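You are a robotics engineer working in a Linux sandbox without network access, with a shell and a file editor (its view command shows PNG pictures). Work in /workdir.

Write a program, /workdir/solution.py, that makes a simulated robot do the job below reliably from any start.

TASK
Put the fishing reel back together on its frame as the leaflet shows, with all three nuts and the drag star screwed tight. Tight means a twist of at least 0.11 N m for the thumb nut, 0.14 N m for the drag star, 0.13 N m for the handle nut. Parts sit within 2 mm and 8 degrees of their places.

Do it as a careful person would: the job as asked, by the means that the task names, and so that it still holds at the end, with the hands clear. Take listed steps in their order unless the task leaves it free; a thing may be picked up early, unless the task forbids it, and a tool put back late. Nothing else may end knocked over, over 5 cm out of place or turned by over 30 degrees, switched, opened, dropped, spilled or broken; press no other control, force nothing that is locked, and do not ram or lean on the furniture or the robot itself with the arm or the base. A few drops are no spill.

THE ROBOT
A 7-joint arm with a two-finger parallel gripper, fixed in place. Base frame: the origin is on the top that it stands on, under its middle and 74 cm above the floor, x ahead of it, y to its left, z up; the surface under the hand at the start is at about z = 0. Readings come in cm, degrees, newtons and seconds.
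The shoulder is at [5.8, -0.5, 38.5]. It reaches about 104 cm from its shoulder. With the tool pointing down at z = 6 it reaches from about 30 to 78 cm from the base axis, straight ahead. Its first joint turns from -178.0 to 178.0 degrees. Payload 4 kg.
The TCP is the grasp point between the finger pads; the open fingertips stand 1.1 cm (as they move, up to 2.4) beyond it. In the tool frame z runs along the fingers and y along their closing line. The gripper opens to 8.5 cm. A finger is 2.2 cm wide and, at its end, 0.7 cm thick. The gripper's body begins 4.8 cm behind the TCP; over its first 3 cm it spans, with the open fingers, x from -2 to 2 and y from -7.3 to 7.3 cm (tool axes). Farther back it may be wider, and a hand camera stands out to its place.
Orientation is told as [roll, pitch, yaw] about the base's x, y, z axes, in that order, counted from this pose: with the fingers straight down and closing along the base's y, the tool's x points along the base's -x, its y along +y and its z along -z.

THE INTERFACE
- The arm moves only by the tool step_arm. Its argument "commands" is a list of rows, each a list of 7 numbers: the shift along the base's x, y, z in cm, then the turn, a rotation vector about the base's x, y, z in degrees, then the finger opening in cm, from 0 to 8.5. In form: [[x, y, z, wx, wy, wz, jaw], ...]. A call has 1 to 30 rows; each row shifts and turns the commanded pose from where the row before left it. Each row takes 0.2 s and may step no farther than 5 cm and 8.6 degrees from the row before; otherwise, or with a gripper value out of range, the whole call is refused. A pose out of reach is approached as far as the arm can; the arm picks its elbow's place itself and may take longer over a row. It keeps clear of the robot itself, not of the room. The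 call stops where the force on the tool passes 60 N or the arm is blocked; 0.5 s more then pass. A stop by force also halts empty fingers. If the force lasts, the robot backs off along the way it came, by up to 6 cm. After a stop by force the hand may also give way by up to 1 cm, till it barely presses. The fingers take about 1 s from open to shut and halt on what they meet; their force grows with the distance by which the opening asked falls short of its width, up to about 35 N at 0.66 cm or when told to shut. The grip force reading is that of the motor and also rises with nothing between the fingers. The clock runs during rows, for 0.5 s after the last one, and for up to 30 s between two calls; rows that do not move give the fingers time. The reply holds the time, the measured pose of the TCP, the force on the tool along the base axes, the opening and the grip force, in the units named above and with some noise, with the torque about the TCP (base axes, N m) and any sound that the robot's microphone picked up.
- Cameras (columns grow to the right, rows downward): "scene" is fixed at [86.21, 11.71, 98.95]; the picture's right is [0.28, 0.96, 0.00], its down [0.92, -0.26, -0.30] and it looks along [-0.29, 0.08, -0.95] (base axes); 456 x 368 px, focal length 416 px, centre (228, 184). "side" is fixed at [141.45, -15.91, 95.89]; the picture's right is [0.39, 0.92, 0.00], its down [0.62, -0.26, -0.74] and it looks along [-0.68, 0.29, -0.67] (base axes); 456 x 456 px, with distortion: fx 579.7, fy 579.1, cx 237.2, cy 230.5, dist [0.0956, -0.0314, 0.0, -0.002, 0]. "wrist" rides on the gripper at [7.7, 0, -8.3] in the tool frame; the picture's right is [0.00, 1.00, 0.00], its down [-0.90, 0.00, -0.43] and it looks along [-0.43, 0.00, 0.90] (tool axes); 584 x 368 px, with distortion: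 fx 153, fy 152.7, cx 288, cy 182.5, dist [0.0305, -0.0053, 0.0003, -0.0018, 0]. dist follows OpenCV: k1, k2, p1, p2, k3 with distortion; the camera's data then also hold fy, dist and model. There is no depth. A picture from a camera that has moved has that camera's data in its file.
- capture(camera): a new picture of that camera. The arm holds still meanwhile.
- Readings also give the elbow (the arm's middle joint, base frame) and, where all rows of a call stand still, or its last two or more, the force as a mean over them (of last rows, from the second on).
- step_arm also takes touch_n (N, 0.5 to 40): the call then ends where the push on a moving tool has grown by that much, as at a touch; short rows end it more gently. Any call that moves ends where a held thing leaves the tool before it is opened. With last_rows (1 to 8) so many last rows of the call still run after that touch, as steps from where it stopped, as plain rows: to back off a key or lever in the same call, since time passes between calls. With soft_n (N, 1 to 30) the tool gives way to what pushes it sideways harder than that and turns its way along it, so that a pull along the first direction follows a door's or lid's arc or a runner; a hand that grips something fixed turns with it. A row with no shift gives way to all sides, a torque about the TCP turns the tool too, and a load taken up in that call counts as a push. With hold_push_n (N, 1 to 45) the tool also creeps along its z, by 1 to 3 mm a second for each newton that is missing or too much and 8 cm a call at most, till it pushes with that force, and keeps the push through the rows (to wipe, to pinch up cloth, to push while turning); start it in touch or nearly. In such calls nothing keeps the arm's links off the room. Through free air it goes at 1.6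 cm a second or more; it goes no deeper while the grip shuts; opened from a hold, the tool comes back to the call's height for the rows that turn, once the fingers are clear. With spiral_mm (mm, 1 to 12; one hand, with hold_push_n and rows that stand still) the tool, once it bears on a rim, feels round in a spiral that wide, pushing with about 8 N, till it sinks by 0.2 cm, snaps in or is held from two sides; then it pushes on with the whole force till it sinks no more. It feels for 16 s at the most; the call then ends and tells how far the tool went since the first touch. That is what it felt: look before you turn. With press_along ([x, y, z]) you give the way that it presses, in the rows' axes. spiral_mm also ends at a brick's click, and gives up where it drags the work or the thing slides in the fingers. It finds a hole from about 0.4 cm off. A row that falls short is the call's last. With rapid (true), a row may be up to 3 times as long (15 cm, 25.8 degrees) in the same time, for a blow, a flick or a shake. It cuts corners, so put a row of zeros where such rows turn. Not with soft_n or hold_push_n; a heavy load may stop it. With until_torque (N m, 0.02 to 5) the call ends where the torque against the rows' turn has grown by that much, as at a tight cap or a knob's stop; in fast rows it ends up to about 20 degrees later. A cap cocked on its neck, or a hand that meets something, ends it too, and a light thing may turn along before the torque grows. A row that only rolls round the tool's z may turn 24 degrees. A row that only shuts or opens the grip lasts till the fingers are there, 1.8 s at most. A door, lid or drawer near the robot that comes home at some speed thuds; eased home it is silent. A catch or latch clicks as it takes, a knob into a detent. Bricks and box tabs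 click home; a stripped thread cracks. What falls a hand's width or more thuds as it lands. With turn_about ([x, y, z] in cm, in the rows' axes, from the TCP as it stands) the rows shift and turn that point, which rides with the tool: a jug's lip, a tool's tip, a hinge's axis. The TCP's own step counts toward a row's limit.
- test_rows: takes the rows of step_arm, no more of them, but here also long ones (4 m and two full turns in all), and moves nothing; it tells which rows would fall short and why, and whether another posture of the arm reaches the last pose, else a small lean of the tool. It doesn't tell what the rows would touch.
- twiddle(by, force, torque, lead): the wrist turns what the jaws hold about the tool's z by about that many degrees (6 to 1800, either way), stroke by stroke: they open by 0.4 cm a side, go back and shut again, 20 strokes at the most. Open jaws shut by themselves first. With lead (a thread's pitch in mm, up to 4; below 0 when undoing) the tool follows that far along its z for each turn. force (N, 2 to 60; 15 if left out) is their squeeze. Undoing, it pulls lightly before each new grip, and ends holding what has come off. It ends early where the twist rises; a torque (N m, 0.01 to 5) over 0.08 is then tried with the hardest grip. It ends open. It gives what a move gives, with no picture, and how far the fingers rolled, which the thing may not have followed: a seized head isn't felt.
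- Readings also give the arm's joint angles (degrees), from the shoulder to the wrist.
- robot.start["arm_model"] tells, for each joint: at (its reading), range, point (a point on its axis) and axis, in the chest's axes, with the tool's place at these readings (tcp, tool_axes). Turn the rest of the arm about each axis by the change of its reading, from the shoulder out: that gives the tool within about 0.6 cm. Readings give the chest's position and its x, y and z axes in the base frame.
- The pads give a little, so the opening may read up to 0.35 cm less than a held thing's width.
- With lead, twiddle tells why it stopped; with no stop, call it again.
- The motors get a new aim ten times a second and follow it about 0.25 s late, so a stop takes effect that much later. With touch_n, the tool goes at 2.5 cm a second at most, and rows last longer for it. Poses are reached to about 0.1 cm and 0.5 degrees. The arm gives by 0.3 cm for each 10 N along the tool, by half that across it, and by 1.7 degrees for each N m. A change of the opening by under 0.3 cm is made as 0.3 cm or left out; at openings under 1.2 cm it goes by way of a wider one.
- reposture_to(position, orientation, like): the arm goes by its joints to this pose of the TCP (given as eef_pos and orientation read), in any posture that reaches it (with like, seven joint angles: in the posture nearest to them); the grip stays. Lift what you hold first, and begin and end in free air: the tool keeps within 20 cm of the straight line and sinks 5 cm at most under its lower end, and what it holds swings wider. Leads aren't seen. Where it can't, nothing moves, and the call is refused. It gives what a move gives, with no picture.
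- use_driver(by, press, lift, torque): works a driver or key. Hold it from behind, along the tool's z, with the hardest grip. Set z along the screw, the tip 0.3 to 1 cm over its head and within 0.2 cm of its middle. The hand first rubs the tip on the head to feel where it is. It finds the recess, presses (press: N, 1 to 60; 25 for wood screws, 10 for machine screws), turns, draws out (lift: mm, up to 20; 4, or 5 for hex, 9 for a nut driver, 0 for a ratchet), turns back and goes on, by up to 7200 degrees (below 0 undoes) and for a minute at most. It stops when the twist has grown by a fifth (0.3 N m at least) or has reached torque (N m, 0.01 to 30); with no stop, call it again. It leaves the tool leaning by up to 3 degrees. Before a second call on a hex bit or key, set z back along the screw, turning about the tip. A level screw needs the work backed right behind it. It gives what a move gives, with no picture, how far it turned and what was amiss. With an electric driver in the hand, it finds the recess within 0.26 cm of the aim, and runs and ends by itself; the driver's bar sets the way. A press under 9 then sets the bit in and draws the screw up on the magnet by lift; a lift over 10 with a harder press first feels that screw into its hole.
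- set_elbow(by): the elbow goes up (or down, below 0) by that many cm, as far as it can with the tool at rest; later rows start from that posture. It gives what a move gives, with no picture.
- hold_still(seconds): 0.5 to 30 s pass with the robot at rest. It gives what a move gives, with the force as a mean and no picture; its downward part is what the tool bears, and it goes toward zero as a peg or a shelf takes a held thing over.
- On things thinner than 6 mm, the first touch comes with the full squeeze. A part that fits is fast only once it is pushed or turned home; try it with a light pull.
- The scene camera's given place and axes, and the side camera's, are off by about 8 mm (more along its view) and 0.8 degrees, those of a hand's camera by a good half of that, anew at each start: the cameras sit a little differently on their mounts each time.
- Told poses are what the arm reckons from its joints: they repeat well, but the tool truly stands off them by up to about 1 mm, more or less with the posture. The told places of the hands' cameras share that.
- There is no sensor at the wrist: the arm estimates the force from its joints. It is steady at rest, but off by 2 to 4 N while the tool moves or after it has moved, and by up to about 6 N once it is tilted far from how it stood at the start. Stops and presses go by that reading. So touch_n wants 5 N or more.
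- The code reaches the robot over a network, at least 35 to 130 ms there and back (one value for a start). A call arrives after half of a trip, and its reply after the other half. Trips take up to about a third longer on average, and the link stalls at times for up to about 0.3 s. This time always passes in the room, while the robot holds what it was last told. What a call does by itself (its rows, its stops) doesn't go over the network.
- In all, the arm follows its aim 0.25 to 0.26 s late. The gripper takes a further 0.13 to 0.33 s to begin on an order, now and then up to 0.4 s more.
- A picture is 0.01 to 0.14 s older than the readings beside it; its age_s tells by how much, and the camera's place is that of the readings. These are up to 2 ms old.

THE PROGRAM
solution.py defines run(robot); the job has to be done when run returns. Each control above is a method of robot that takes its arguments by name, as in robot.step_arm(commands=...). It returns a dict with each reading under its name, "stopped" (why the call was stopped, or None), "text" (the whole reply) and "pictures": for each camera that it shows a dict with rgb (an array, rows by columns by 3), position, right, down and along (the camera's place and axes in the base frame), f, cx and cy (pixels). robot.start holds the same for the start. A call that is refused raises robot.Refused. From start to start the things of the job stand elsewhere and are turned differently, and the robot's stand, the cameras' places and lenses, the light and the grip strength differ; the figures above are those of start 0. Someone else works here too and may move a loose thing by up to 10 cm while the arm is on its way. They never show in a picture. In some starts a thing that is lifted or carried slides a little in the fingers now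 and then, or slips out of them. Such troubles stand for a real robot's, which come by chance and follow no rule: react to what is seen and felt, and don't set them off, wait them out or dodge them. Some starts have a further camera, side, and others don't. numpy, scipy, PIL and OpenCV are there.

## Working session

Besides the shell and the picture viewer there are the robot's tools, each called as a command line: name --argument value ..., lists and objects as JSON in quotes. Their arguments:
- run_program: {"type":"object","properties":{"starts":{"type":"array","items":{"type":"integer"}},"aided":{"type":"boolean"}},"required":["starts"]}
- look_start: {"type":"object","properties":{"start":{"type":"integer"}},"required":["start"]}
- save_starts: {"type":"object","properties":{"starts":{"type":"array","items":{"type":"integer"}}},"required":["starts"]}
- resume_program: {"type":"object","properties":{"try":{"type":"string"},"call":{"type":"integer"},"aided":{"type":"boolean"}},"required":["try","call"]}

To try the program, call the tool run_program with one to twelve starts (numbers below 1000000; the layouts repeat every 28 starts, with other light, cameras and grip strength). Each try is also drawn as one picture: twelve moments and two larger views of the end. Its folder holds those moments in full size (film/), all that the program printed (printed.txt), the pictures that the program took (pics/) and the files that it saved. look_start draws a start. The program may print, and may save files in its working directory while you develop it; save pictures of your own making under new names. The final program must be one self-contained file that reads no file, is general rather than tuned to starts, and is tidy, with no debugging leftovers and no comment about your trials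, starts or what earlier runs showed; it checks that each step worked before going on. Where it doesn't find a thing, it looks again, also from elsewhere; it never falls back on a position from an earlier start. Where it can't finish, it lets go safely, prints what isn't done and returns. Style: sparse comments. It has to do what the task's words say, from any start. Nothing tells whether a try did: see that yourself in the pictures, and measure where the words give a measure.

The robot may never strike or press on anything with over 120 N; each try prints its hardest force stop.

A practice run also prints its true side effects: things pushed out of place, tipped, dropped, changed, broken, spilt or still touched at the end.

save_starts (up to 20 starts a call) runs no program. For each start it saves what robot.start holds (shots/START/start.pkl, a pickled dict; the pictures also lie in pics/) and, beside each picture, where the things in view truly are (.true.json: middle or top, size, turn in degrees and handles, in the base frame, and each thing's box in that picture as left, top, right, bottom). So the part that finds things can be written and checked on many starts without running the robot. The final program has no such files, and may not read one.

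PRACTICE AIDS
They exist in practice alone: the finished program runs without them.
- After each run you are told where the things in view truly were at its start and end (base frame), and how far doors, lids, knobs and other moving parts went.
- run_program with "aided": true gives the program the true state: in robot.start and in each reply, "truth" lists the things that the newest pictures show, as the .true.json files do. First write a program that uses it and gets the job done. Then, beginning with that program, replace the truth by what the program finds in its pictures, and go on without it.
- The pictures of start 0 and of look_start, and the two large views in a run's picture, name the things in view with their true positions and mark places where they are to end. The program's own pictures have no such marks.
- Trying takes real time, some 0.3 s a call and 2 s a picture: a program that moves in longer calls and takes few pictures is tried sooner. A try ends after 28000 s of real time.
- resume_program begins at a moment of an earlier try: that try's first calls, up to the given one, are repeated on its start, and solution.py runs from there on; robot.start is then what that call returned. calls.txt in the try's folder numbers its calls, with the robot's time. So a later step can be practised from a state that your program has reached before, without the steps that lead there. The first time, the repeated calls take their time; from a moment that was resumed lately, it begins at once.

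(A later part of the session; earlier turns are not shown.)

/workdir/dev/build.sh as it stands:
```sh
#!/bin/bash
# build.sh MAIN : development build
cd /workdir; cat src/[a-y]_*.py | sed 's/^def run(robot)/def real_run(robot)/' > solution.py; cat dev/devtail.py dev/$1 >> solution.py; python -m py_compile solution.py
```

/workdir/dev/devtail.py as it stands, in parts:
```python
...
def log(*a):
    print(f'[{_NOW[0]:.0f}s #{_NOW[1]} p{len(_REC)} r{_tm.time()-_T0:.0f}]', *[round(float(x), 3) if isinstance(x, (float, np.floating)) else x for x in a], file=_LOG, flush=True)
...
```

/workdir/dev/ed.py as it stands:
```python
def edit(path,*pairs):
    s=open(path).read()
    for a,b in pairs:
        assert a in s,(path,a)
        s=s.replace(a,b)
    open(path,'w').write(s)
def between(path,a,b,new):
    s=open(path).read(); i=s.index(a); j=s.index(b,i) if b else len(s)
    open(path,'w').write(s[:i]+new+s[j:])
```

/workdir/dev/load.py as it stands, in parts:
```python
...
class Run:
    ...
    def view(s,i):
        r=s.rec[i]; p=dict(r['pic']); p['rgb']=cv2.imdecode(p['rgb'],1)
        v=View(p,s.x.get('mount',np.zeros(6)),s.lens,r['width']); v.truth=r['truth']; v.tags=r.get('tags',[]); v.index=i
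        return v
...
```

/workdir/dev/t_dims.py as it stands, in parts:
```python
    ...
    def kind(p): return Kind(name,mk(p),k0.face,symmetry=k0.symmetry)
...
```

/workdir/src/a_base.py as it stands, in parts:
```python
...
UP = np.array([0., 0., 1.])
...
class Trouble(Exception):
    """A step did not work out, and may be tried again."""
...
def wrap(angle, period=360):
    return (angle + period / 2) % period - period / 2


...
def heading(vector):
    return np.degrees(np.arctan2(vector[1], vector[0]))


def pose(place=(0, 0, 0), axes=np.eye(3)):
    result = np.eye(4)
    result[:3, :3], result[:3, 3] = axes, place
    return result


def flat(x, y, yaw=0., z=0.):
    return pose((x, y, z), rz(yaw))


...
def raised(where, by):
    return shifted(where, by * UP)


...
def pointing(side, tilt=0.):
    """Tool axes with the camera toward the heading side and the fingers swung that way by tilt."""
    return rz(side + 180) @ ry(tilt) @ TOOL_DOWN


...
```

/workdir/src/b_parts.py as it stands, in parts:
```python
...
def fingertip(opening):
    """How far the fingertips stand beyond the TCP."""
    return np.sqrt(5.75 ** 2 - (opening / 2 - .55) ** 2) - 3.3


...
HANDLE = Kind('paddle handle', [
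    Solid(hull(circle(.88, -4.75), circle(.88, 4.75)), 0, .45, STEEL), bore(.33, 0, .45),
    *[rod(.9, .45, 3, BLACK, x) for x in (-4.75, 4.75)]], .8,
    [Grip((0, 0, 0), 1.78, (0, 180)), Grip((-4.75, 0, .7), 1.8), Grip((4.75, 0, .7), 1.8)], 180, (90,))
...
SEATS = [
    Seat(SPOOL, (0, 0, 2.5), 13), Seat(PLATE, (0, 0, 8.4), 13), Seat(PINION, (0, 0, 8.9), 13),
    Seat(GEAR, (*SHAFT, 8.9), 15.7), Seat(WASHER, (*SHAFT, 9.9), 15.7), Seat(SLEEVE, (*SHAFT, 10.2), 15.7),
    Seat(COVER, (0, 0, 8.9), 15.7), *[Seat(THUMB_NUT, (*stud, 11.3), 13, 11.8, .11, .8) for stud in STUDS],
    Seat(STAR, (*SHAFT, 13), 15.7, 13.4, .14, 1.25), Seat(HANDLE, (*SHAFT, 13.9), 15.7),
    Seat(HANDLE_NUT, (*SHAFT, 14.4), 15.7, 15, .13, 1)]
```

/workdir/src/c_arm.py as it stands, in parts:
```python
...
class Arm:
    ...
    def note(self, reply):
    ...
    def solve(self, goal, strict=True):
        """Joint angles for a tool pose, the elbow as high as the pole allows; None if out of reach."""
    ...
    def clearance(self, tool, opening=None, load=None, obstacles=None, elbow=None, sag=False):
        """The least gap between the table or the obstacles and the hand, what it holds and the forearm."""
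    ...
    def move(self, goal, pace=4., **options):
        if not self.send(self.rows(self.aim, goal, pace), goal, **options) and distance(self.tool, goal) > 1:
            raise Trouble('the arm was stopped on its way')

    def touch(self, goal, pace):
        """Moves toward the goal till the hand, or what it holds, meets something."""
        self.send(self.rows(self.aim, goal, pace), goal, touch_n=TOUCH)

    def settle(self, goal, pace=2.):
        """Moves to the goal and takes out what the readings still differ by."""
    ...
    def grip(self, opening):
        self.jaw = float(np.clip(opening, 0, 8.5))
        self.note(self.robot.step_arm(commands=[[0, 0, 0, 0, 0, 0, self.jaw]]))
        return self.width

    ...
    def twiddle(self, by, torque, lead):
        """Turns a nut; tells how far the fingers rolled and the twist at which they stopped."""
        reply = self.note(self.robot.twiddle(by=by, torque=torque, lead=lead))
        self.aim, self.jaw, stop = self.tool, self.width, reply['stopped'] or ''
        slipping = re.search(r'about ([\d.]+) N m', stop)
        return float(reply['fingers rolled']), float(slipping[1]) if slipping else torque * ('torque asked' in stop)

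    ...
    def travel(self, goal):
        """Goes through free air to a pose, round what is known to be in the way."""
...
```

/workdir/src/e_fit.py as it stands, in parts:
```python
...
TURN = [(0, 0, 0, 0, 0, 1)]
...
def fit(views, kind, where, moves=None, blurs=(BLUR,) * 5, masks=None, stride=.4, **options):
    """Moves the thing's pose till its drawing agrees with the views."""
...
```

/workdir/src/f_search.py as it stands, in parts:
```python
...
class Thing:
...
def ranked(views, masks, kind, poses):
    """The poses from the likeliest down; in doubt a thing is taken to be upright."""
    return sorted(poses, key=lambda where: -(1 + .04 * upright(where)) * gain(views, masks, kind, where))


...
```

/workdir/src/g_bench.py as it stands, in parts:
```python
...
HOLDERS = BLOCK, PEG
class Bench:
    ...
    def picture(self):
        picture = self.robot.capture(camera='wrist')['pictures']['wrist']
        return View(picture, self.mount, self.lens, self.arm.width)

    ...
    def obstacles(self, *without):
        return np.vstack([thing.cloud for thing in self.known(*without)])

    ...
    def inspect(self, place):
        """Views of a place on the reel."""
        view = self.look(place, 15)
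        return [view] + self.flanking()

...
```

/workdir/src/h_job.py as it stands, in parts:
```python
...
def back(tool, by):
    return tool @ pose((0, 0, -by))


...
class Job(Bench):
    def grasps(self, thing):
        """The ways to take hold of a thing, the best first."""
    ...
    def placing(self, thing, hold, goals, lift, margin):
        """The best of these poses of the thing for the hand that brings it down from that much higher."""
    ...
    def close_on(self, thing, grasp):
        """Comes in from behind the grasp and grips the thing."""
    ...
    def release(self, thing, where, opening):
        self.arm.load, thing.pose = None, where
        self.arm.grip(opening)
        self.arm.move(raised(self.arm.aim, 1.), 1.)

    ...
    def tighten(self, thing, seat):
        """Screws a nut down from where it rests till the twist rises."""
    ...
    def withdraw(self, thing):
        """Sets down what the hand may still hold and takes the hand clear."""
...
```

```bash
cd /workdir; grep -l "resume\|RESUME\|pickle.load\|_pk.load" dev/m_*.py dev/exp*.py dev/p*.py 2>/dev/null; head -30 dev/m_ease.py; python - <<'E'
import pickle
d=pickle.load(open('/workdir/runs/019_start110/rec.pkl','rb'))
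print(d['start'].keys()); print(d['extra'])
E
```

```text
EXTRA = {}
def T(name):
    ts = [t for t in _TRUTH if t['name'] == name]
    return ts[0] if ts else None
def dev_main(robot):
    job = Job(robot); arm = job.arm; job.prepare()
    EXTRA.update(lens=job.lens, mount=job.mount, frame=job.frame, leaflet=job.leaflet)
    rng = np.random.default_rng(int(abs(job.frame[0, 3]) * 1000))
    def call(rows, **k):
        arm.note(robot.step_arm(commands=[[*map(float, r), arm.jaw] for r in rows], **k)); arm.aim = arm.tool
    def untilt(axes):
        arm.move(pose(arm.aim[:3, 3] + UP * .15, axes), 1.)
    def A(n, goal, start, engaged): arm.feel_round((4, 4, 7, 7)[n])
    def B(n, goal, start, engaged):
        if n > 1 or not engaged: arm.feel_round(3); untilt(start[:3, :3])
        g = raised(arm.aim, -job.above(goal) - .3); arm.send(arm.rows(arm.aim, g, .4), g, touch_n=18)
    def C(n, goal, start, engaged): arm.feel_round((1.5, 1.5, 2.5, 4)[n] if engaged else 4); untilt(start[:3, :3])
    def D(n, goal, start, engaged):
        if not engaged: arm.feel_round(4); untilt(start[:3, :3])
        k = int((job.above(goal) + .3) / .25) + 1
        call([[0, 0, -.25, 0, 0, 0]] * k, soft_n=3, touch_n=15); untilt(start[:3, :3])
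    def E(n, goal, start, engaged):
        r = (.12, .18, .25, .3)[n]; a = np.linspace(0, 4 * np.pi, 25); env = np.minimum(1, np.minimum(a, 4 * np.pi - a) / 1.5)
        path = np.c_[r * env * np.cos(a), r * env * np.sin(a), 0 * a, 0 * a, 0 * a, 1.5 * env * np.sin(1.5 * a)]
        call(np.diff(path, axis=0), hold_push_n=7, press_along=[0, 0, -1]); untilt(start[:3, :3])
    def F(n, goal, start, engaged):
        if not engaged: arm.feel_round(4); untilt(start[:3, :3])
        else: return True
    def G(n, goal, start, engaged): arm.feel_round((4, 4, 4, 7)[n]); untilt(start[:3, :3])
dict_keys(['stopped', 'text', 't', 'eef_pos', 'orientation', 'force', 'wrist_torque', 'gripper_width', 'grip_force', 'joint angles', 'elbow', 'chest position', 'chest axes', 'pictures', 'arm_model'])
{'lens': array([[ 4.47183060e-04, -9.01995219e-01, -4.31745787e-01,
         7.71548455e+00],
       [ 9.99999894e-01,  4.51924136e-04,  9.16039090e-05,
        -7.00000000e-02],
       [ 1.12490054e-04, -4.31745782e-01,  9.01995325e-01,
        -8.32347873e+00],
       [ 0.00000000e+00,  0.00000000e+00,  0.00000000e+00,
         1.00000000e+00]]), 'mount': array([ 0.34389037,  0.13492041,  0.17162089, -0.36800153, -0.30445156,
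       -0.31603313]), 'frame': array([[-0.70716739,  0.70704616,  0.        , 55.85014094],
       [-0.70704616, -0.70716739,  0.        ,  7.69702658],
       [ 0.        ,  0.        ,  1.        ,  0.        ],
       [ 0.        ,  0.        ,  0.        ,  1.        ]]), 'leaflet': array([[ -0.73141216,   0.68193566,   0.        ,  82.01143089],
       [ -0.68193566,  -0.73141216,   0.        , -11.6799419 ],
       [  0.        ,   0.        ,   1.        ,   0.        ],
       [  0.        ,   0.        ,   0.        ,   1.        ]])}
```

```bash
cd /workdir; cp -r src dev/src_v4; cat > dev/mkresume.py <<'E'
import pickle,sys,base64,numpy as np
d=pickle.load(open(f'/workdir/runs/{sys.argv[1]}/rec.pkl','rb'))
def plain(v): return v.tolist() if isinstance(v,np.ndarray) else v
s={k:v for k,v in d['start'].items() if k in ('arm_model','chest position')}
x={k:plain(v) for k,v in d['extra'].items() if k in('lens','mount','frame','leaflet')}
print(f'''
SAVED = {s!r}
EXTRA = {{k: np.array(v) for k, v in {x!r}.items()}}
def resumed(robot):
    reply = robot.step_arm(commands=[[0, 0, 0, 0, 0, 0, JAW]])
    robot.start = {{**reply, **SAVED}}
    job = Job.__new__(Job); job.robot, job.arm = robot, Arm(robot)
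    job.things = [Thing(kind) for kind in [seat.kind for seat in SEATS] + list(HOLDERS)]; job.spots = []
    for k, v in EXTRA.items(): setattr(job, k, v)
    return job
''')
E
python - <<'E'
exec(open('/workdir/dev/ed.py').read())
between('/workdir/src/h_job.py','    def check_handle(self):','    def withdraw','''    def skew(self, handle):
        """How far the fitted handle is turned from the line of the studs."""
        views = self.inspect(handle.pose[:3, 3])
        guesses = [fit(views[:1], HANDLE, handle.pose @ flat(0, 0, turn), TURN) for turn in range(-90, 90, 15)]
        handle.pose = fit(views, HANDLE, ranked(views, [view.clear for view in views], HANDLE, guesses)[0], TURN)
        log('HANDLE', wrap(heading(handle.pose[:3, 0]) - heading(self.frame[:3, 0]), 180))
        return wrap(heading(handle.pose[:3, 0]) - heading(self.frame[:3, 0]), 180)

    def crank(self, handle, by):
        """Turns the fitted handle by one of its knobs."""
        stages = [handle.pose @ flat(0, 0, turn) for turn in np.linspace(0, by, 2 + int(abs(by) / 8))]
        grasp = next((g for g in self.grasps(handle) if self.placing(handle, g.hold, stages[-1:], 4, .1) is not None), None)
        if grasp is None:
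            raise Trouble('there is no way to take hold of the handle')
        self.arm.grip(grasp.opening)
        self.travel(back(handle.pose @ grasp.hold, 4.5))
        self.close_on(handle, grasp)
        for stage in stages[1:]:
            self.arm.touch(stage @ grasp.hold, .4)
        self.release(handle, stages[-1], grasp.opening)

    def check_handle(self):
        pass

''')
E
python dev/mkresume.py 019_start110 > dev/m_crank.py; cat >> dev/m_crank.py <<'E'
JAW = 3.1
def T(name):
    t = [t for t in _TRUTH if t['name'] == name][0]
    return t['centre'], t['yaw'], t['tilt']
def dev_main(robot):
    job = resumed(robot)
    for thing, seat in zip(job.things, SEATS):
        thing.pose, thing.fitted = job.frame @ pose(seat.place), True
    handle, nut = job.things[10:12]; nut.turned = 2120
    def show(what):
        e = job.skew(handle); log('>>', what, e, T('paddle handle'), T('handle nut'), T('drag star'), heading(job.frame[:3, 0])); return e
    e = show('start')
    job.crank(handle, -e); e = show('cranked')
    job.tighten(nut, SEATS[-1]); e = show('tightened')
    job.crank(handle, 25); e = show('cranked +25')
    job.tighten(nut, SEATS[-1]); e = show('tightened')
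    job.crank(handle, -e); e = show('cranked back')
    job.tighten(nut, SEATS[-1]); e = show('tightened')
    job.withdraw(nut)
E
dev/build.sh m_crank.py
```

```text
(no output)
```

resume_program --try "019_start110" --call 442 --aided true

```text
start 110: the program ran to its end; ended at 1466 s after 118 calls; force stops 0; side effects: none; picture: runs/020_start110/film.png
truly, at the start (base frame, cm): line spool middle [64.1, 30.0, 4.1], turned -136.0 degrees; bridge plate middle [50.1, 29.8, 3.7], turned 134.0 degrees; pinion middle [66.0, 13.8, 0.7], turned 113.0 degrees; main gear middle [63.6, 2.1, 0.5], turned 62.0 degrees; drag washer middle [69.4, 34.3, 1.7], turned -139.0 degrees; drag sleeve middle [67.4, 18.2, 1.4], turned -128.0 degrees; side cover middle [31.8, -20.0, 1.9], turned 132.0 degrees; paddle handle middle [14.9, 6.1, 1.6], turned -50.0 degrees; thumb nut middle [43.3, 17.4, 0.8], turned 141.0 degrees; thumb nut middle [44.2, 11.9, 0.8], turned 23.0 degrees; drag star middle [45.3, -1.7, 0.5], turned 49.0 degrees; handle nut middle [59.6, 20.9, 0.9], turned -138.0 degrees
truly, at the end (base frame, cm): line spool middle [55.9, 7.7, 6.6], turned -136.0 degrees; bridge plate middle [55.6, 8.0, 12.1], turned -135.0 degrees; pinion middle [55.8, 7.7, 9.6], turned 7.0 degrees; main gear middle [53.9, 9.7, 9.4], turned 25.0 degrees; drag washer middle [54.0, 9.6, 10.1], turned -180.0 degrees; drag sleeve middle [54.0, 9.6, 11.6], turned -129.0 degrees; side cover middle [55.5, 8.0, 10.7], turned -134.0 degrees; paddle handle middle [54.0, 9.7, 15.5], turned -134.0 degrees; thumb nut middle [53.8, 4.8, 12.0], turned 132.0 degrees; thumb nut middle [58.8, 9.9, 12.0], turned -12.0 degrees; drag star middle [54.0, 9.7, 13.5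], turned 70.0 degrees; handle nut middle [54.0, 9.7, 15.3], turned -144.0 degrees; washer peg middle [69.4, 34.2, 1.1], turned -139.0 degrees; spool block middle [75.0, 15.6, 0.7], turned -135.0 degrees
```

```bash
cd /workdir; ls runs | tail -3; grep -v "   \. \(repo\)" runs/020_start110/log.txt | sed -E 's/ r[0-9]+\]/]/; s/ q \[[^]]*\]//' | grep -E ">>|HANDLE|gripped|touch_n|twid|Trace|Error" | cut -c1-260
```

```text
019_start110
019_start111
020_start110
[1286s #7 p3] HANDLE -8.846
[1286s #7 p3] >> start -8.846 ([54.0, 9.7, 15.5], -144.0, 0) ([54.0, 9.7, 15.3], -130.0, 0) ([54.0, 9.7, 13.5], 59.0, 0) -135.005
[1301s #14 p3]    . step 4 {'touch_n': 8.0} p [53.85, 9.64, 16.27] o [0.4, -0.2, -144.3] F [0.8, -1.7, 1.0] w 2.79 g 0.0 
[1302s #16 p4] gripped paddle handle 2.07 0.086
[1303s #17 p4]    . step 1 {'touch_n': 8.0} p [53.93, 9.63, 16.33] o [0.3, -0.1, -139.9] F [0.0, -1.6, 1.7] w 2.07 g 23.7 
[1304s #18 p4]    . step 1 {'touch_n': 8.0} p [53.95, 9.66, 16.33] o [0.1, -0.1, -136.0] F [-0.2, -1.7, 2.0] w 2.07 g 23.9 
[1316s #27 p7] HANDLE -6.872
[1316s #27 p7] >> cranked -6.872 ([54.0, 9.7, 15.5], -142.0, 0) ([54.0, 9.7, 15.3], -125.0, 0) ([54.0, 9.7, 13.5], 61.0, 0) -135.005
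[1327s #35 p7]    . step 3 {'touch_n': 8.0} p [53.96, 9.65, 17.34] o [-0.1, -0.1, 165.3] F [1.6, -1.7, 1.3] w 3.19 g 0.1 
[1343s #40 p7]    . twid 0 {'by': 720, 'torque': 0.20800000000000002, 'lead': 1} p [53.94, 9.63, 17.29] o [-0.2, 0.1, 140.1] F [-0.4, -1.5, 0.3] w 3.12 g 0.0 ['mean force: [-0.49, -1.3, 0.5]', 'fingers rolled: 17.0', 'strokes: 2', 'stopped: the twist at the wr
[1343s #40 p7] twiddled handle nut 14.376 2137.0 0.208
[1350s #47 p10] HANDLE -6.912
[1350s #47 p10] >> tightened -6.912 ([54.0, 9.7, 15.5], -142.0, 0) ([54.0, 9.7, 15.3], -148.0, 0) ([54.0, 9.7, 13.5], 61.0, 0) -135.005
[1364s #54 p10]    . step 4 {'touch_n': 8.0} p [53.92, 9.61, 16.36] o [-0.1, -0.1, -141.9] F [0.8, 0.8, 1.0] w 2.83 g 0.0 
[1366s #56 p11] gripped paddle handle 2.03 0.045
[1367s #57 p11]    . step 1 {'touch_n': 8.0} p [53.93, 9.6, 16.36] o [0.0, -0.1, -136.2] F [2.4, -4.8, 1.1] w 2.03 g 24.0 
[1367s #58 p11]    . step 1 {'touch_n': 8.0} p [53.93, 9.6, 16.36] o [0.0, -0.1, -130.0] F [1.2, -4.4, 2.3] w 2.03 g 23.4 
[1368s #59 p11]    . step 1 {'touch_n': 8.0} p [53.93, 9.59, 16.36] o [0.0, -0.1, -123.9] F [0.8, -3.4, 1.2] w 2.03 g 23.9 
[1369s #60 p11]    . step 1 {'touch_n': 8.0} p [53.94, 9.59, 16.36] o [0.0, -0.1, -117.1] F [1.4, -4.2, 1.1] w 2.03 g 23.9 
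[1379s #69 p14] HANDLE 13.509
[1379s #69 p14] >> cranked +25 13.509 ([54.0, 9.7, 15.5], -121.0, 0) ([54.0, 9.7, 15.3], -123.0, 0) ([54.0, 9.7, 13.5], 82.0, 0) -135.005
[1386s #74 p14]    . step 3 {'touch_n': 8.0} p [53.97, 9.58, 17.36] o [-0.2, -0.1, -164.9] F [-0.6, 0.6, 2.1] w 2.93 g 0.1 
[1401s #79 p14]    . twid 0 {'by': 720, 'torque': 0.20800000000000002, 'lead': 1} p [53.88, 9.62, 17.29] o [-0.1, -0.1, -176.7] F [0.3, -1.1, 0.3] w 3.12 g 0.0 ['mean force: [0.24, -1.05, 0.4]', 'fingers rolled: 2.0', 'strokes: 2', 'stopped: the twist at the w
[1401s #79 p14] twiddled handle nut 14.376 2139.0 0.208
[1408s #86 p17] HANDLE 2.141
[1408s #86 p17] >> tightened 2.141 ([54.0, 9.7, 15.5], -133.0, 0) ([54.0, 9.7, 15.3], -141.0, 0) ([54.0, 9.7, 13.5], 70.0, 0) -135.005
[1421s #90 p17]    . step 4 {'touch_n': 8.0} p [53.9, 9.59, 16.3] o [-0.3, -0.1, -132.9] F [0.9, -0.9, 2.2] w 2.83 g 0.0 
[1422s #92 p18] gripped paddle handle 2.03 0.05
[1423s #93 p18]    . step 1 {'touch_n': 8.0} p [53.91, 9.59, 16.33] o [0.0, -0.1, -134.7] F [1.1, -0.5, 2.0] w 2.03 g 23.9 
[1434s #102 p21] HANDLE 2.179
[1434s #102 p21] >> cranked back 2.179 ([54.0, 9.7, 15.5], -133.0, 0) ([54.0, 9.7, 15.3], -141.0, 0) ([54.0, 9.7, 13.5], 70.0, 0) -135.005
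[1441s #107 p21]    . step 3 {'touch_n': 8.0} p [53.94, 9.59, 17.25] o [0.0, -0.1, 165.0] F [0.0, -1.2, 1.1] w 2.93 g 0.0 
[1454s #109 p21]    . twid 0 {'by': 720, 'torque': 0.20800000000000002, 'lead': 1} p [54.04, 9.57, 17.28] o [0.1, 0.1, 143.8] F [-1.5, -1.5, 0.3] w 3.25 g 0.1 ['mean force: [-1.49, -1.52, 0.28]', 'fingers rolled: 18.0', 'strokes: 2', 'stopped: the twist at the
[1454s #109 p21] twiddled handle nut 14.366 2157.0 0.208
[1461s #116 p24] HANDLE 1.407
[1461s #116 p24] >> tightened 1.407 ([54.0, 9.7, 15.5], -134.0, 0) ([54.0, 9.7, 15.3], -144.0, 0) ([54.0, 9.7, 13.5], 70.0, 0) -135.005
```

```bash
cd /workdir; python - <<'E'
import pickle
d=pickle.load(open('/workdir/runs/020_start110/rec.pkl','rb'))
for i,r in enumerate(d['rec']):
    print(i,r['call'],[(t['name'][-6:],t['yaw']) for t in r['truth'] if t['name'] in ('bridge plate','pinion','main gear','drag washer','drag sleeve','side cover','drag star','paddle handle','handle nut','line spool')])
print(d['rec'][0]['truth'][-1])
print([t for t in d['rec'][0]['truth'] if t['name'] in ('drag star','handle nut','paddle handle')])
E
grep twid runs/020_start110/log.txt | sed -E 's/.*mean force/mean force/' | cut -c1-500; grep "twid " runs/019_start110/log.txt | sed -E 's/.*mean force/mean force/' | cut -c1-400
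```

```text
0 3 [(' spool', -136.0), (' plate', -135.0), ('pinion', 7.0), ('n gear', 25.0), ('washer', -180.0), ('sleeve', -129.0), (' cover', -134.0), ('handle', -144.0), ('g star', 59.0), ('le nut', -130.0)]
1 5 [(' spool', -136.0), (' plate', -135.0), ('pinion', 7.0), ('n gear', 25.0), ('washer', -180.0), ('sleeve', -129.0), (' cover', -134.0), ('handle', -144.0), ('g star', 59.0), ('le nut', -130.0)]
2 7 [(' spool', -136.0), (' plate', -135.0), ('pinion', 7.0), ('n gear', 25.0), ('washer', -180.0), ('sleeve', -129.0), (' cover', -134.0), ('handle', -144.0), ('g star', 59.0), ('le nut', -130.0)]
3 16 [(' spool', -136.0), (' plate', -135.0), ('pinion', 7.0), ('n gear', 25.0), ('washer', -180.0), ('sleeve', -129.0), (' cover', -134.0), ('handle', -144.0), ('g star', 59.0), ('le nut', -130.0)]
4 23 [(' spool', -136.0), (' plate', -135.0), ('pinion', 7.0), ('n gear', 25.0), ('washer', -180.0), ('sleeve', -129.0), (' cover', -134.0), ('handle', -142.0), ('g star', 61.0), ('le nut', -125.0)]
5 25 [(' spool', -136.0), (' plate', -135.0), ('pinion', 7.0), ('n gear', 25.0), ('washer', -180.0), ('sleeve', -129.0), (' cover', -134.0), ('handle', -142.0), ('g star', 61.0), ('le nut', -125.0)]
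6 27 [(' spool', -136.0), (' plate', -135.0), ('pinion', 7.0), ('n gear', 25.0), ('washer', -180.0), ('sleeve', -129.0), (' cover', -134.0), ('handle', -142.0), ('g star', 61.0), ('le nut', -125.0)]
7 43 [(' spool', -136.0), (' plate', -135.0), ('pinion', 7.0), ('n gear', 25.0), ('washer', -180.0), ('sleeve', -129.0), (' cover', -134.0), ('handle', -142.0), ('g star', 61.0), ('le nut', -148.0)]
8 45 [(' spool', -136.0), (' plate', -135.0), ('pinion', 7.0), ('n gear', 25.0), ('washer', -180.0), ('sleeve', -129.0), (' cover', -134.0), ('handle', -142.0), ('g star', 61.0), ('le nut', -148.0)]
9 47 [(' spool', -136.0), (' plate', -135.0), ('pinion', 7.0), ('n gear', 25.0), ('washer', -180.0), ('sleeve', -129.0), (' cover', -134.0), ('handle', -142.0), ('g star', 61.0), ('le nut', -148.0)]
10 56 [(' spool', -136.0), (' plate', -135.0), ('pinion', 7.0), ('n gear', 25.0), ('washer', -180.0), ('sleeve', -129.0), (' cover', -134.0), ('handle', -142.0), ('g star', 61.0), ('le nut', -148.0)]
11 65 [(' spool', -136.0), (' plate', -135.0), ('pinion', 7.0), ('n gear', 25.0), ('washer', -180.0), ('sleeve', -129.0), (' cover', -134.0), ('handle', -121.0), ('g star', 82.0), ('le nut', -123.0)]
12 67 [(' spool', -136.0), (' plate', -135.0), ('pinion', 7.0), ('n gear', 25.0), ('washer', -180.0), ('sleeve', -129.0), (' cover', -134.0), ('handle', -121.0), ('g star', 82.0), ('le nut', -123.0)]
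13 69 [(' spool', -136.0), (' plate', -135.0), ('pinion', 7.0), ('n gear', 25.0), ('washer', -180.0), ('sleeve', -129.0), (' cover', -134.0), ('handle', -121.0), ('g star', 82.0), ('le nut', -123.0)]
14 82 [(' spool', -136.0), (' plate', -135.0), ('pinion', 7.0), ('n gear', 25.0), ('washer', -180.0), ('sleeve', -129.0), (' cover', -134.0), ('handle', -133.0), ('g star', 70.0), ('le nut', -141.0)]
15 84 [(' spool', -136.0), (' plate', -135.0), ('pinion', 7.0), ('n gear', 25.0), ('washer', -180.0), ('sleeve', -129.0), (' cover', -134.0), ('handle', -133.0), ('g star', 70.0), ('le nut', -141.0)]
16 86 [(' spool', -136.0), (' plate', -135.0), ('pinion', 7.0), ('n gear', 25.0), ('washer', -180.0), ('sleeve', -129.0), (' cover', -134.0), ('handle', -133.0), ('g star', 70.0), ('le nut', -141.0)]
17 92 [(' spool', -136.0), (' plate', -135.0), ('pinion', 7.0), ('n gear', 25.0), ('washer', -180.0), ('sleeve', -129.0), (' cover', -134.0), ('handle', -133.0), ('g star', 70.0), ('le nut', -141.0)]
18 98 [(' spool', -136.0), (' plate', -135.0), ('pinion', 7.0), ('n gear', 25.0), ('washer', -180.0), ('sleeve', -129.0), (' cover', -134.0), ('handle', -133.0), ('g star', 70.0), ('le nut', -141.0)]
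19 100 [(' spool', -136.0), (' plate', -135.0), ('pinion', 7.0), ('n gear', 25.0), ('washer', -180.0), ('sleeve', -129.0), (' cover', -134.0), ('handle', -133.0), ('g star', 70.0), ('le nut', -141.0)]
20 102 [(' spool', -136.0), (' plate', -135.0), ('pinion', 7.0), ('n gear', 25.0), ('washer', -180.0), ('sleeve', -129.0), (' cover', -134.0), ('handle', -133.0), ('g star', 70.0), ('le nut', -141.0)]
21 112 [(' spool', -136.0), (' plate', -135.0), ('pinion', 7.0), ('n gear', 25.0), ('washer', -180.0), ('sleeve', -129.0), (' cover', -134.0), ('handle', -134.0), ('g star', 70.0), ('le nut', -144.0)]
22 114 [(' spool', -136.0), (' plate', -135.0), ('pinion', 7.0), ('n gear', 25.0), ('washer', -180.0), ('sleeve', -129.0), (' cover', -134.0), ('handle', -134.0), ('g star', 70.0), ('le nut', -144.0)]
23 116 [(' spool', -136.0), (' plate', -135.0), ('pinion', 7.0), ('n gear', 25.0), ('washer', -180.0), ('sleeve', -129.0), (' cover', -134.0), ('handle', -134.0), ('g star', 70.0), ('le nut', -144.0)]
{'name': 'leaflet', 'centre': [81.9, -11.4, 13.3], 'size': [42.0, 19.3, 26.5], 'yaw': -137.0, 'tilt': 0, 'foot_top_z': [0.0, 26.5]}
[{'name': 'paddle handle', 'centre': [54.0, 9.7, 15.5], 'size': [11.5, 1.9, 3.1], 'yaw': -144.0, 'tilt': 0, 'foot_top_z': [13.9, 17.0]}, {'name': 'drag star', 'centre': [54.0, 9.7, 13.5], 'size': [4.6, 4.2, 0.9], 'yaw': 59.0, 'tilt': 0, 'foot_top_z': [13.0, 13.9]}, {'name': 'handle nut', 'centre': [54.0, 9.7, 15.3], 'size': [2.1, 2.0, 1.8], 'yaw': -130.0, 'tilt': 0, 'foot_top_z': [14.4, 16.2]}]
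mean force: [-0.49, -1.3, 0.5]', 'fingers rolled: 17.0', 'strokes: 2', 'stopped: the twist at the wrist rose to the torque asked for']
[1343s #40 p7 r2745] twiddled handle nut 14.376 2137.0 0.208
mean force: [0.24, -1.05, 0.4]', 'fingers rolled: 2.0', 'strokes: 2', 'stopped: the twist at the wrist rose to the torque asked for']
[1401s #79 p14 r2890] twiddled handle nut 14.376 2139.0 0.208
mean force: [-1.49, -1.52, 0.28]', 'fingers rolled: 18.0', 'strokes: 2', 'stopped: the twist at the wrist rose to the torque asked for']
[1454s #109 p21 r3018] twiddled handle nut 14.366 2157.0 0.208
mean force: [-0.9, -0.85, 1.55]', 'fingers rolled: 720.0', 'strokes: 5']
mean force: [-0.76, -1.74, 0.68]', 'fingers rolled: 720.0', 'strokes: 5']
mean force: [-0.59, -1.95, -0.1]', 'fingers rolled: 720.0', 'strokes: 5']
mean force: [-0.95, -1.28, -0.66]', 'fingers rolled: 12.0', 'strokes: 2', 'stopped: the twist at the wrist rose to the torque asked for']
mean force: [1.17, 0.18, 1.06]', 'fingers rolled: 720.0', 'strokes: 5']
mean force: [1.71, -1.76, -0.68]', 'fingers rolled: 720.0', 'strokes: 5']
mean force: [0.47, -2.9, -1.48]', 'fingers rolled: 720.0', 'strokes: 5']
mean force: [-0.23, -2.05, 1.25]', 'fingers rolled: 17.0', 'strokes: 2', 'stopped: the twist at the wrist rose to the torque asked for']
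mean force: [0.48, -0.61, 0.6]', 'fingers rolled: 720.0', 'strokes: 5']
mean force: [1.4, -1.66, -0.05]', 'fingers rolled: 332.0', 'strokes: 4', 'stopped: the twist at the wrist rose to the torque asked for']
mean force: [-1.03, -0.23, -0.75]', 'fingers rolled: 720.0', 'strokes: 5']
mean force: [-0.52, -0.21, -1.67]', 'fingers rolled: 720.0', 'strokes: 5']
mean force: [0.33, -1.25, 1.03]', 'fingers rolled: 680.0', 'strokes: 6', 'stopped: the twist at the wrist rose to the torque asked for']
```

```bash
cd /workdir; ls pics | head -50; ls start0 start0/pics; cat dev/leaf.py | head -20
```

```text
leaf0.png
leaf1.png
leaf10.png
leaf11.png
leaf12.png
leaf2.png
leaf3.png
leaf4.png
leaf5.png
leaf6.png
leaf7.png
leaf8.png
leaf9.png
m.png
m2.png
start0:
pics

start0/pics:
000_scene.json
000_scene.png
000_side.json
000_side.png
000_wrist.json
000_wrist.png
import pickle,sys,numpy as np,cv2
sys.path.insert(0,'dev'); from xlib import *
S=pickle.load(open('runs/004_start25/shots.pkl','rb'))
c=np.array([47.4,42,13.3]); Z=Rz(-3); lean=np.radians(28)
up=Z@np.array([0,np.sin(lean),np.cos(lean)]); n=Z@np.array([0,-np.cos(lean),np.sin(lean)]); ex=Z@np.array([1.,0,0])
mid=c+Z@np.array([0,-2.6,0])
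k=42
u,v=np.meshgrid(np.arange(-22*k,22*k)/k,-np.arange(-16*k,16*k)/k)
P=mid+u[...,None]*ex+v[...,None]*up
for i,(name,r) in enumerate(S):
    p=r['pictures']['wrist']; Rc=np.array([p['right'],p['down'],p['along']])
    print(name,((p['position']-mid)@np.array([ex,up,n]).T).round(1))
    q=(P-p['position'])@Rc.T; x=q[...,0]/q[...,2]; y=q[...,1]/q[...,2]; r2=x*x+y*y; d=p['dist']
    g=1+d[0]*r2+d[1]*r2*r2
    im=cv2.remap(p['rgb'][...,::-1].copy(),(x*g*p['f']+p['cx']).astype('f4'),(y*g*p['fy']+p['cy']).astype('f4'),cv2.INTER_LANCZOS4)
    cv2.imwrite(f'pics/leaf{i}.png',im)
```

```bash
cd /workdir; python dev/mkresume.py 019_start110 > dev/m_torque.py; cat >> dev/m_torque.py <<'E'
JAW = 3.1
def T(name, near):
    t = min((t for t in _TRUTH if t['name'] == name), key=lambda t: np.linalg.norm(np.subtract(t['centre'], near)), default=None)
    return t and t['yaw']
def probe(job, thing, steps, side=None, step=2.):
    arm, robot = job.arm, job.robot
    grip = thing.kind.grips[0]; height = .55 * (thing.kind.face - .6) + fingertip(grip.width)
    tools = [thing.pose @ pose(UP * height, pointing(s)) for s in (side or grip.sides)]
    tools = [t for t in tools if (j := arm.solve(t)) is not None and abs(j[6]) < 100 and arm.clearance(t, grip.width + 1, obstacles=job.obstacles(thing)) > .1]
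    tool = max(tools, key=lambda t: min(arm.clearance(t @ flat(0, 0, a), grip.width + 1, obstacles=job.obstacles(thing)) for a in (0, 15, 30)))
    arm.grip(grip.width + 1); job.travel(raised(tool, 5)); arm.settle(raised(tool, 2.5)); arm.touch(tool, 1.); arm.settle(tool)
    def read(what):
        r = robot.hold_still(seconds=.5); job.picture()
        log('>>', thing.kind.name, what, 'yaw', r['orientation'][2], 'T', r['wrist_torque'][2], 'true', T(thing.kind.name, thing.pose[:3, 3]), T('paddle handle', thing.pose[:3, 3]), T('drag star', thing.pose[:3, 3]))
        return r['wrist_torque'][2]
    read('open'); arm.grip(0); zero = read('shut')
    for n in range(steps):
        robot.step_arm(commands=[[0, 0, 0, 0, 0, -step, 0]])
        if abs(read(n) - zero) > .33: break
    arm.note(robot.step_arm(commands=[[0, 0, 0, 0, 0, 0, grip.width + 1]])); arm.aim, arm.jaw = arm.tool, grip.width + 1
    read('let go'); arm.move(raised(arm.aim, 5))
def dev_main(robot):
    job = resumed(robot)
    for thing, seat in zip(job.things, SEATS):
        thing.pose, thing.fitted = job.frame @ pose(seat.place), True
    job.things[10].pose = job.things[10].pose @ flat(0, 0, -9)
    job.things[9].pose = flat(*job.things[9].pose[:2, 3], 59, 13)
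    for n in (7, 8, 11): probe(job, job.things[n], 22)
    job.withdraw(None)
E
dev/build.sh m_torque.py
```

```text
(no output)
```

resume_program --try "019_start110" --call 442 --aided true

```text
start 110: the program ran to its end; ended at 1280 s after 1 calls; force stops 0; side effects: none; picture: runs/021_start110/film.png
truly, at the start (base frame, cm): line spool middle [64.1, 30.0, 4.1], turned -136.0 degrees; bridge plate middle [50.1, 29.8, 3.7], turned 134.0 degrees; pinion middle [66.0, 13.8, 0.7], turned 113.0 degrees; main gear middle [63.6, 2.1, 0.5], turned 62.0 degrees; drag washer middle [69.4, 34.3, 1.7], turned -139.0 degrees; drag sleeve middle [67.4, 18.2, 1.4], turned -128.0 degrees; side cover middle [31.8, -20.0, 1.9], turned 132.0 degrees; paddle handle middle [14.9, 6.1, 1.6], turned -50.0 degrees; thumb nut middle [43.3, 17.4, 0.8], turned 141.0 degrees; thumb nut middle [44.2, 11.9, 0.8], turned 23.0 degrees; drag star middle [45.3, -1.7, 0.5], turned 49.0 degrees; handle nut middle [59.6, 20.9, 0.9], turned -138.0 degrees
truly, at the end (base frame, cm): line spool middle [55.9, 7.7, 6.6], turned -136.0 degrees; bridge plate middle [55.6, 8.0, 12.1], turned -135.0 degrees; drag sleeve middle [54.0, 9.6, 11.6], turned -129.0 degrees; side cover middle [55.5, 8.0, 10.7], turned -134.0 degrees; paddle handle middle [54.0, 9.7, 15.5], turned -144.0 degrees; thumb nut middle [53.8, 4.8, 12.0], turned 132.0 degrees; thumb nut middle [58.8, 9.9, 12.0], turned -12.0 degrees; drag star middle [54.0, 9.7, 13.5], turned 59.0 degrees; handle nut middle [54.0, 9.7, 15.3], turned -130.0 degrees; washer peg middle [69.4, 34.2, 1.1], turned -139.0 degrees; spool block middle [75.0, 15.6, 0.7], turned -135.0 degrees
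EXC hings[n], 22)
                         ~~~~~^^^^^^^^^^^^^^^^^^^^^^^^
  File "solution.py", line 1791, in probe
    tool = max(tools, key=lambda t: min(arm.clearance(t @ flat(0, 0, a), grip.width + 1, obstacles=job.obstacles(thing)) for a in (0, 15, 30)))
ValueError: max() iterable argument is empty
```

```bash
cd /workdir; d=$(ls -d runs/* | tail -1); echo $d; grep -E ">>|Trace|Error|line " $d/log.txt | sed -E 's/^\[[^]]*\] >> //' | cut -c1-160
```

```text
runs/021_start110
[1280s #1 p0 r1] Traceback (most recent call last):
  File "solution.py", line 1766, in run
  File "solution.py", line 1809, in dev_main
  File "solution.py", line 1791, in probe
ValueError: max() iterable argument is empty
```

```bash
cd /workdir; python - <<'E'
exec(open('/workdir/dev/ed.py').read())
edit('/workdir/dev/m_torque.py',("    tool = max(tools,","    if not tools: return log('>> none')\n    tool = max(tools,"),("< 100 and","< 150 and"))
E
dev/build.sh m_torque.py
```

```text
(no output)
```

resume_program --try "019_start110" --call 442 --aided true

```text
start 110: the program ran to its end; ended at 1404 s after 174 calls; force stops 0; side effects: none; picture: runs/022_start110/film.png
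truly, at the start (base frame, cm): line spool middle [64.1, 30.0, 4.1], turned -136.0 degrees; bridge plate middle [50.1, 29.8, 3.7], turned 134.0 degrees; pinion middle [66.0, 13.8, 0.7], turned 113.0 degrees; main gear middle [63.6, 2.1, 0.5], turned 62.0 degrees; drag washer middle [69.4, 34.3, 1.7], turned -139.0 degrees; drag sleeve middle [67.4, 18.2, 1.4], turned -128.0 degrees; side cover middle [31.8, -20.0, 1.9], turned 132.0 degrees; paddle handle middle [14.9, 6.1, 1.6], turned -50.0 degrees; thumb nut middle [43.3, 17.4, 0.8], turned 141.0 degrees; thumb nut middle [44.2, 11.9, 0.8], turned 23.0 degrees; drag star middle [45.3, -1.7, 0.5], turned 49.0 degrees; handle nut middle [59.6, 20.9, 0.9], turned -138.0 degrees
truly, at the end (base frame, cm): line spool middle [55.9, 7.7, 6.6], turned -136.0 degrees; bridge plate middle [55.6, 8.0, 12.1], turned -135.0 degrees; side cover middle [55.5, 8.0, 10.7], turned -134.0 degrees; paddle handle middle [54.0, 9.7, 15.5], turned -148.0 degrees; thumb nut middle [53.8, 4.8, 12.0], turned 131.0 degrees; thumb nut middle [58.8, 9.9, 12.0], turned -12.0 degrees; drag star middle [54.0, 9.7, 13.5], turned 59.0 degrees; handle nut middle [54.0, 9.7, 15.3], turned -169.0 degrees; spool block middle [75.0, 15.6, 0.7], turned -135.0 degrees; leaflet middle [81.9, -11.4, 13.3], turned -137.0 degrees; washer peg middle [69.4, 34.2, 1.1], turned -139.0 degrees
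```

```bash
cd /workdir; d=$(ls -d runs/* | tail -1); echo $d; grep -E ">>|Trace|Error|line " $d/log.txt | sed -E 's/^\[[^]]*\] >> //' | cut -c1-160
```

```text
runs/022_start110
none
thumb nut open yaw 135.0 T 0.04 true 132.0 -144.0 59.0
thumb nut shut yaw 134.9 T -0.08 true 132.0 -144.0 60.0
thumb nut 0 yaw 133.2 T 0.06 true 132.0 -144.0 60.0
thumb nut 1 yaw 131.1 T 0.11 true 132.0 -144.0 60.0
thumb nut 2 yaw 129.0 T 0.11 true 132.0 -144.0 60.0
thumb nut 3 yaw 127.1 T 0.16 true 132.0 -144.0 60.0
thumb nut 4 yaw 125.3 T 0.06 true 132.0 -144.0 60.0
thumb nut 5 yaw 123.3 T 0.08 true 131.0 -144.0 60.0
thumb nut 6 yaw 121.3 T 0.03 true 131.0 -144.0 60.0
thumb nut 7 yaw 119.2 T 0.1 true 131.0 -144.0 60.0
thumb nut 8 yaw 117.2 T 0.03 true 131.0 -144.0 60.0
thumb nut 9 yaw 115.1 T 0.0 true 131.0 -144.0 60.0
thumb nut 10 yaw 113.0 T 0.02 true 131.0 -144.0 60.0
thumb nut 11 yaw 110.9 T -0.07 true 131.0 -144.0 60.0
thumb nut 12 yaw 109.2 T -0.07 true 131.0 -144.0 60.0
thumb nut 13 yaw 107.1 T -0.04 true 131.0 -144.0 60.0
thumb nut 14 yaw 105.0 T -0.04 true 131.0 -144.0 60.0
thumb nut 15 yaw 103.1 T -0.12 true 131.0 -144.0 60.0
thumb nut 16 yaw 100.8 T -0.01 true 131.0 -144.0 60.0
thumb nut 17 yaw 98.9 T -0.1 true 131.0 -144.0 60.0
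thumb nut 18 yaw 97.2 T -0.03 true 131.0 -144.0 60.0
thumb nut 19 yaw 95.0 T 0.08 true 131.0 -144.0 60.0
thumb nut 20 yaw 93.2 T 0.09 true 131.0 -144.0 60.0
thumb nut 21 yaw 91.4 T 0.13 true 131.0 -144.0 59.0
thumb nut let go yaw 90.9 T -0.03 true 131.0 -144.0 59.0
handle nut open yaw 44.9 T 0.1 true -130.0 -144.0 59.0
handle nut shut yaw 44.9 T 0.11 true -130.0 -144.0 59.0
handle nut 0 yaw 43.0 T 0.19 true -132.0 -144.0 59.0
handle nut 1 yaw 40.9 T 0.18 true -134.0 -145.0 59.0
handle nut 2 yaw 39.2 T 0.11 true -136.0 -145.0 59.0
handle nut 3 yaw 37.1 T 0.14 true -138.0 -145.0 59.0
handle nut 4 yaw 35.2 T 0.11 true -140.0 -145.0 59.0
handle nut 5 yaw 33.1 T 0.04 true -142.0 -145.0 59.0
handle nut 6 yaw 31.2 T 0.06 true -144.0 -145.0 59.0
handle nut 7 yaw 29.2 T 0.09 true -146.0 -146.0 59.0
handle nut 8 yaw 27.3 T 0.09 true -148.0 -146.0 59.0
handle nut 9 yaw 25.1 T 0.11 true -150.0 -146.0 59.0
handle nut 10 yaw 23.3 T 0.09 true -152.0 -146.0 59.0
handle nut 11 yaw 21.3 T 0.09 true -154.0 -146.0 59.0
handle nut 12 yaw 19.2 T 0.12 true -156.0 -147.0 59.0
handle nut 13 yaw 17.2 T 0.16 true -158.0 -147.0 59.0
handle nut 14 yaw 15.2 T 0.16 true -160.0 -147.0 59.0
handle nut 15 yaw 13.2 T 0.22 true -162.0 -147.0 59.0
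handle nut 16 yaw 11.2 T 0.15 true -164.0 -147.0 59.0
handle nut 17 yaw 9.3 T 0.17 true -166.0 -148.0 59.0
handle nut 18 yaw 7.1 T 0.18 true -168.0 -148.0 59.0
handle nut 19 yaw 5.3 T 0.18 true -168.0 -148.0 59.0
handle nut 20 yaw 3.0 T 0.14 true -168.0 -148.0 59.0
handle nut 21 yaw 1.2 T 0.13 true -169.0 -148.0 59.0
handle nut let go yaw 0.9 T 0.01 true -169.0 -148.0 59.0
```

```bash
cd /workdir; grep -h "twid" runs/*/log.txt | grep -o "'stopped: [^]]*" | sed -E 's/[0-9]+\.[0-9]+/X/' | sort | uniq -c; grep "twid " runs/*/log.txt | grep "about" | sed -E "s/\[[0-9]+s.*twid 0//; s/ p \[.*'fingers/ fingers/" | cut -c1-260 | head -40; grep -h "twid " runs/*/log.txt | grep -o "'torque': [0-9.]*" | sort | uniq -c; grep -c . runs/00[4-9]*/printed.txt runs/01[01]*/printed.txt
```

```text
      2 'stopped: it turns too hard, or the strokes slip, at about X N m'
    139 'stopped: the twist at the wrist rose to the torque asked for'
runs/013_start10/log.txt: {'by': 720, 'torque': 0.18, 'lead': 0.8} fingers rolled: 623.0', 'strokes: 8', 'stopped: it turns too hard, or the strokes slip, at about 0.14 N m']
runs/013_start17/log.txt: {'by': 720, 'torque': 0.2, 'lead': 1} fingers rolled: 690.0', 'strokes: 7', 'stopped: it turns too hard, or the strokes slip, at about 0.18 N m']
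    181 'torque': 0.17600000000000002
     92 'torque': 0.18
     22 'torque': 0.2
     70 'torque': 0.20800000000000002
     20 'torque': 0.22
     46 'torque': 0.22400000000000003
runs/004_start25/printed.txt:46
runs/005_start13/printed.txt:16
runs/005_start19/printed.txt:18
runs/006_start19/printed.txt:64
runs/007_start19/printed.txt:34
runs/008_start19/printed.txt:0
runs/009_start19/printed.txt:0
runs/010_start19/printed.txt:0
runs/011_start19/printed.txt:0
```

```bash
cd /workdir; for d in runs/019_start1* runs/01[345]_*; do echo $d $(grep "twid " $d/log.txt | grep stopped | sed -E "s/.*'torque': (0\.[0-9]{1,3}).*fingers rolled: ([0-9]+).*strokes: ([0-9]+).*stopped: (.{18}).*/\1:\2:\3/" | tr '\n' ' '); done | head -50; grep -h "gripped" -B1 runs/019*/log.txt | grep -o " g [0-9.]*" | sort | uniq -c | sort -k3 -n | awk '{printf "%s ", $3}' | cut -c1-400
```

```text
runs/019_start100 0.176:2:2 0.176:2:2 0.224:332:4 0.208:683:6
runs/019_start101 0.176:21:2 0.176:17:2 0.224:322:4 0.208:693:6
runs/019_start102
runs/019_start103 0.176:12:2 0.176:687:6 0.224:346:4 0.208:701:6
runs/019_start104 0.176:21:2 0.176:680:7 0.224:332:4 0.208:684:6
runs/019_start105 0.176:12:2 0.176:681:6 0.224:346:4 0.208:685:6
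runs/019_start106 0.176:11:2 0.176:15:2 0.224:332:4 0.208:682:6
runs/019_start107 0.176:42:2 0.176:13:2 0.224:342:4 0.208:688:7
runs/019_start108 0.176:11:2 0.176:12:2 0.224:341:4 0.208:687:6
runs/019_start109 0.176:27:2 0.176:31:2 0.224:346:4 0.208:701:7
runs/019_start110 0.176:12:2 0.176:17:2 0.224:332:4 0.208:680:6
runs/019_start111 0.176:18:2 0.176:2:2 0.224:342:4 0.208:681:6
runs/013_start1 0.18:17:2 0.18:48:2
runs/013_start10 0.18:12:2 0.18:623:8 0.22:351:4 0.2:689:6
runs/013_start12 0.18:12:2 0.18:677:6 0.22:346:4
runs/013_start13 0.18:12:2 0.18:687:6 0.22:342:4 0.2:682:6
runs/013_start14 0.18:46:2 0.18:2:2 0.22:322:4 0.2:650:6
runs/013_start15 0.18:11:2 0.18:11:2 0.22:352:4 0.2:681:6
runs/013_start17 0.18:18:2 0.18:49:2 0.22:322:4 0.2:690:7
runs/013_start19 0.18:21:2 0.18:36:2 0.22:346:4
runs/013_start26 0.18:12:2 0.18:22:2 0.22:332:4
runs/013_start5 0.18:53:2 0.18:18:2 0.22:350:5 0.2:2:2
runs/013_start6 0.18:244:7 0.18:687:6 0.22:337:4 0.2:688:7
runs/013_start8 0.18:11:2 0.18:2:2
runs/014_start1
runs/014_start11
runs/014_start12
runs/014_start18
runs/014_start19
runs/014_start20
runs/014_start21
runs/014_start23
runs/014_start25
runs/014_start3
runs/014_start7
runs/014_start8
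runs/015_start0 0.176:11:2 0.176:680:6 0.224:346:4 0.208:685:6
runs/015_start1 0.176:12:2 0.176:271:5 0.224:331:4 0.208:690:7
runs/015_start10 0.176:21:2 0.176:17:2 0.224:326:4 0.208:689:7
runs/015_start11 0.176:12:2 0.176:17:2 0.224:352:4 0.208:695:7
runs/015_start12 0.176:17:2 0.176:17:2 0.224:332:4 0.208:687:6
runs/015_start19 0.176:707:7 0.176:17:2 0.224:346:4 0.208:682:6
runs/015_start20 0.176:11:2 0.176:680:7 0.224:341:4 0.208:684:6
runs/015_start25 0.176:630:6 0.176:480:5 0.176:1:2 0.176:1:2 0.176:2:2 0.176:0:2 0.176:1:2 0.176:2:2
runs/015_start26 0.176:11:2 0.176:2:2 0.224:332:4 0.208:683:6
runs/015_start27 0.176:11:2 0.176:48:2 0.224:342:4 0.208:701:6
runs/015_start5 0.176:18:2 0.176:59:2 0.224:342:4 0.208:2:2
runs/015_start8 0.176:22:2 0.176:17:2 0.224:342:4 0.208:685:6
23.0 23.3 23.5 23.6 23.7 23.8 24.1 24.3 24.4 24.5 24.6 24.7 24.8 24.9 25.0 25.1 26.3 26.4 26.7 26.8 27.0 27.1 27.2 27.4 27.5 27.6 27.7 27.8 27.9 28.0 31.4 31.5 31.6 31.7 31.8 31.9 32.0 36.2 36.3 36.4 36.6 36.7 36.8 36.9 37.0 37.1 39.0 39.2 39.3 39.6 39.8 39.9 40.0 40.2 40.3 40.5 40.6 40.7 40.8 40.9 41.0 41.2 41.4 41.5 41.6 41.7 41.8 41.9 42.0 42.1 42.2 42.6 42.7 42.8 42.9 43.1 43.2 43.3 43.4 43.5 
```

```bash
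cd /workdir; python dev/mkresume.py 019_start110 > dev/m_torque.py; cat >> dev/m_torque.py <<'E'
JAW = 3.1
def T(name, near):
    t = min((t for t in _TRUTH if t['name'] == name), key=lambda t: np.linalg.norm(np.subtract(t['centre'], near)), default=None)
    return t and t['yaw']
def probe(job, thing, steps, side=None, step=2.):
    arm, robot = job.arm, job.robot
    grip = thing.kind.grips[0]; height = .55 * (thing.kind.face - .6) + fingertip(grip.width)
    tool = thing.pose @ pose(UP * height, pointing(90))
    arm.grip(grip.width + 1); job.travel(raised(tool, 5)); arm.settle(raised(tool, 2.5)); arm.touch(tool, 1.); arm.settle(tool)
    def read(what, r):
        job.picture()
        log('>>', thing.kind.name, what, 'yaw', r['orientation'][2], 'T', r['wrist_torque'][2], 'true', T(thing.kind.name, thing.pose[:3, 3]), T('paddle handle', thing.pose[:3, 3]), T('drag star', thing.pose[:3, 3]), r.get('fingers rolled'), r.get('strokes'), r['stopped'])
    read('open', arm.reply)
    for torque in (.06, .09, .13, .13, .17, .21, .21, .26, .26, .32, .4, .5):
        arm.twiddle(90, torque, 1); read(torque, arm.reply)
    arm.move(raised(arm.aim, 5))
def dev_main(robot):
    job = resumed(robot)
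    for thing, seat in zip(job.things, SEATS):
        thing.pose, thing.fitted = job.frame @ pose(seat.place), True
    job.things[10].pose = job.things[10].pose @ flat(0, 0, -9)
    job.things[9].pose = flat(*job.things[9].pose[:2, 3], 59, 13)
    probe(job, job.things[11], 22)
    job.withdraw(None)
E
dev/build.sh m_torque.py
```

```text
(no output)
```

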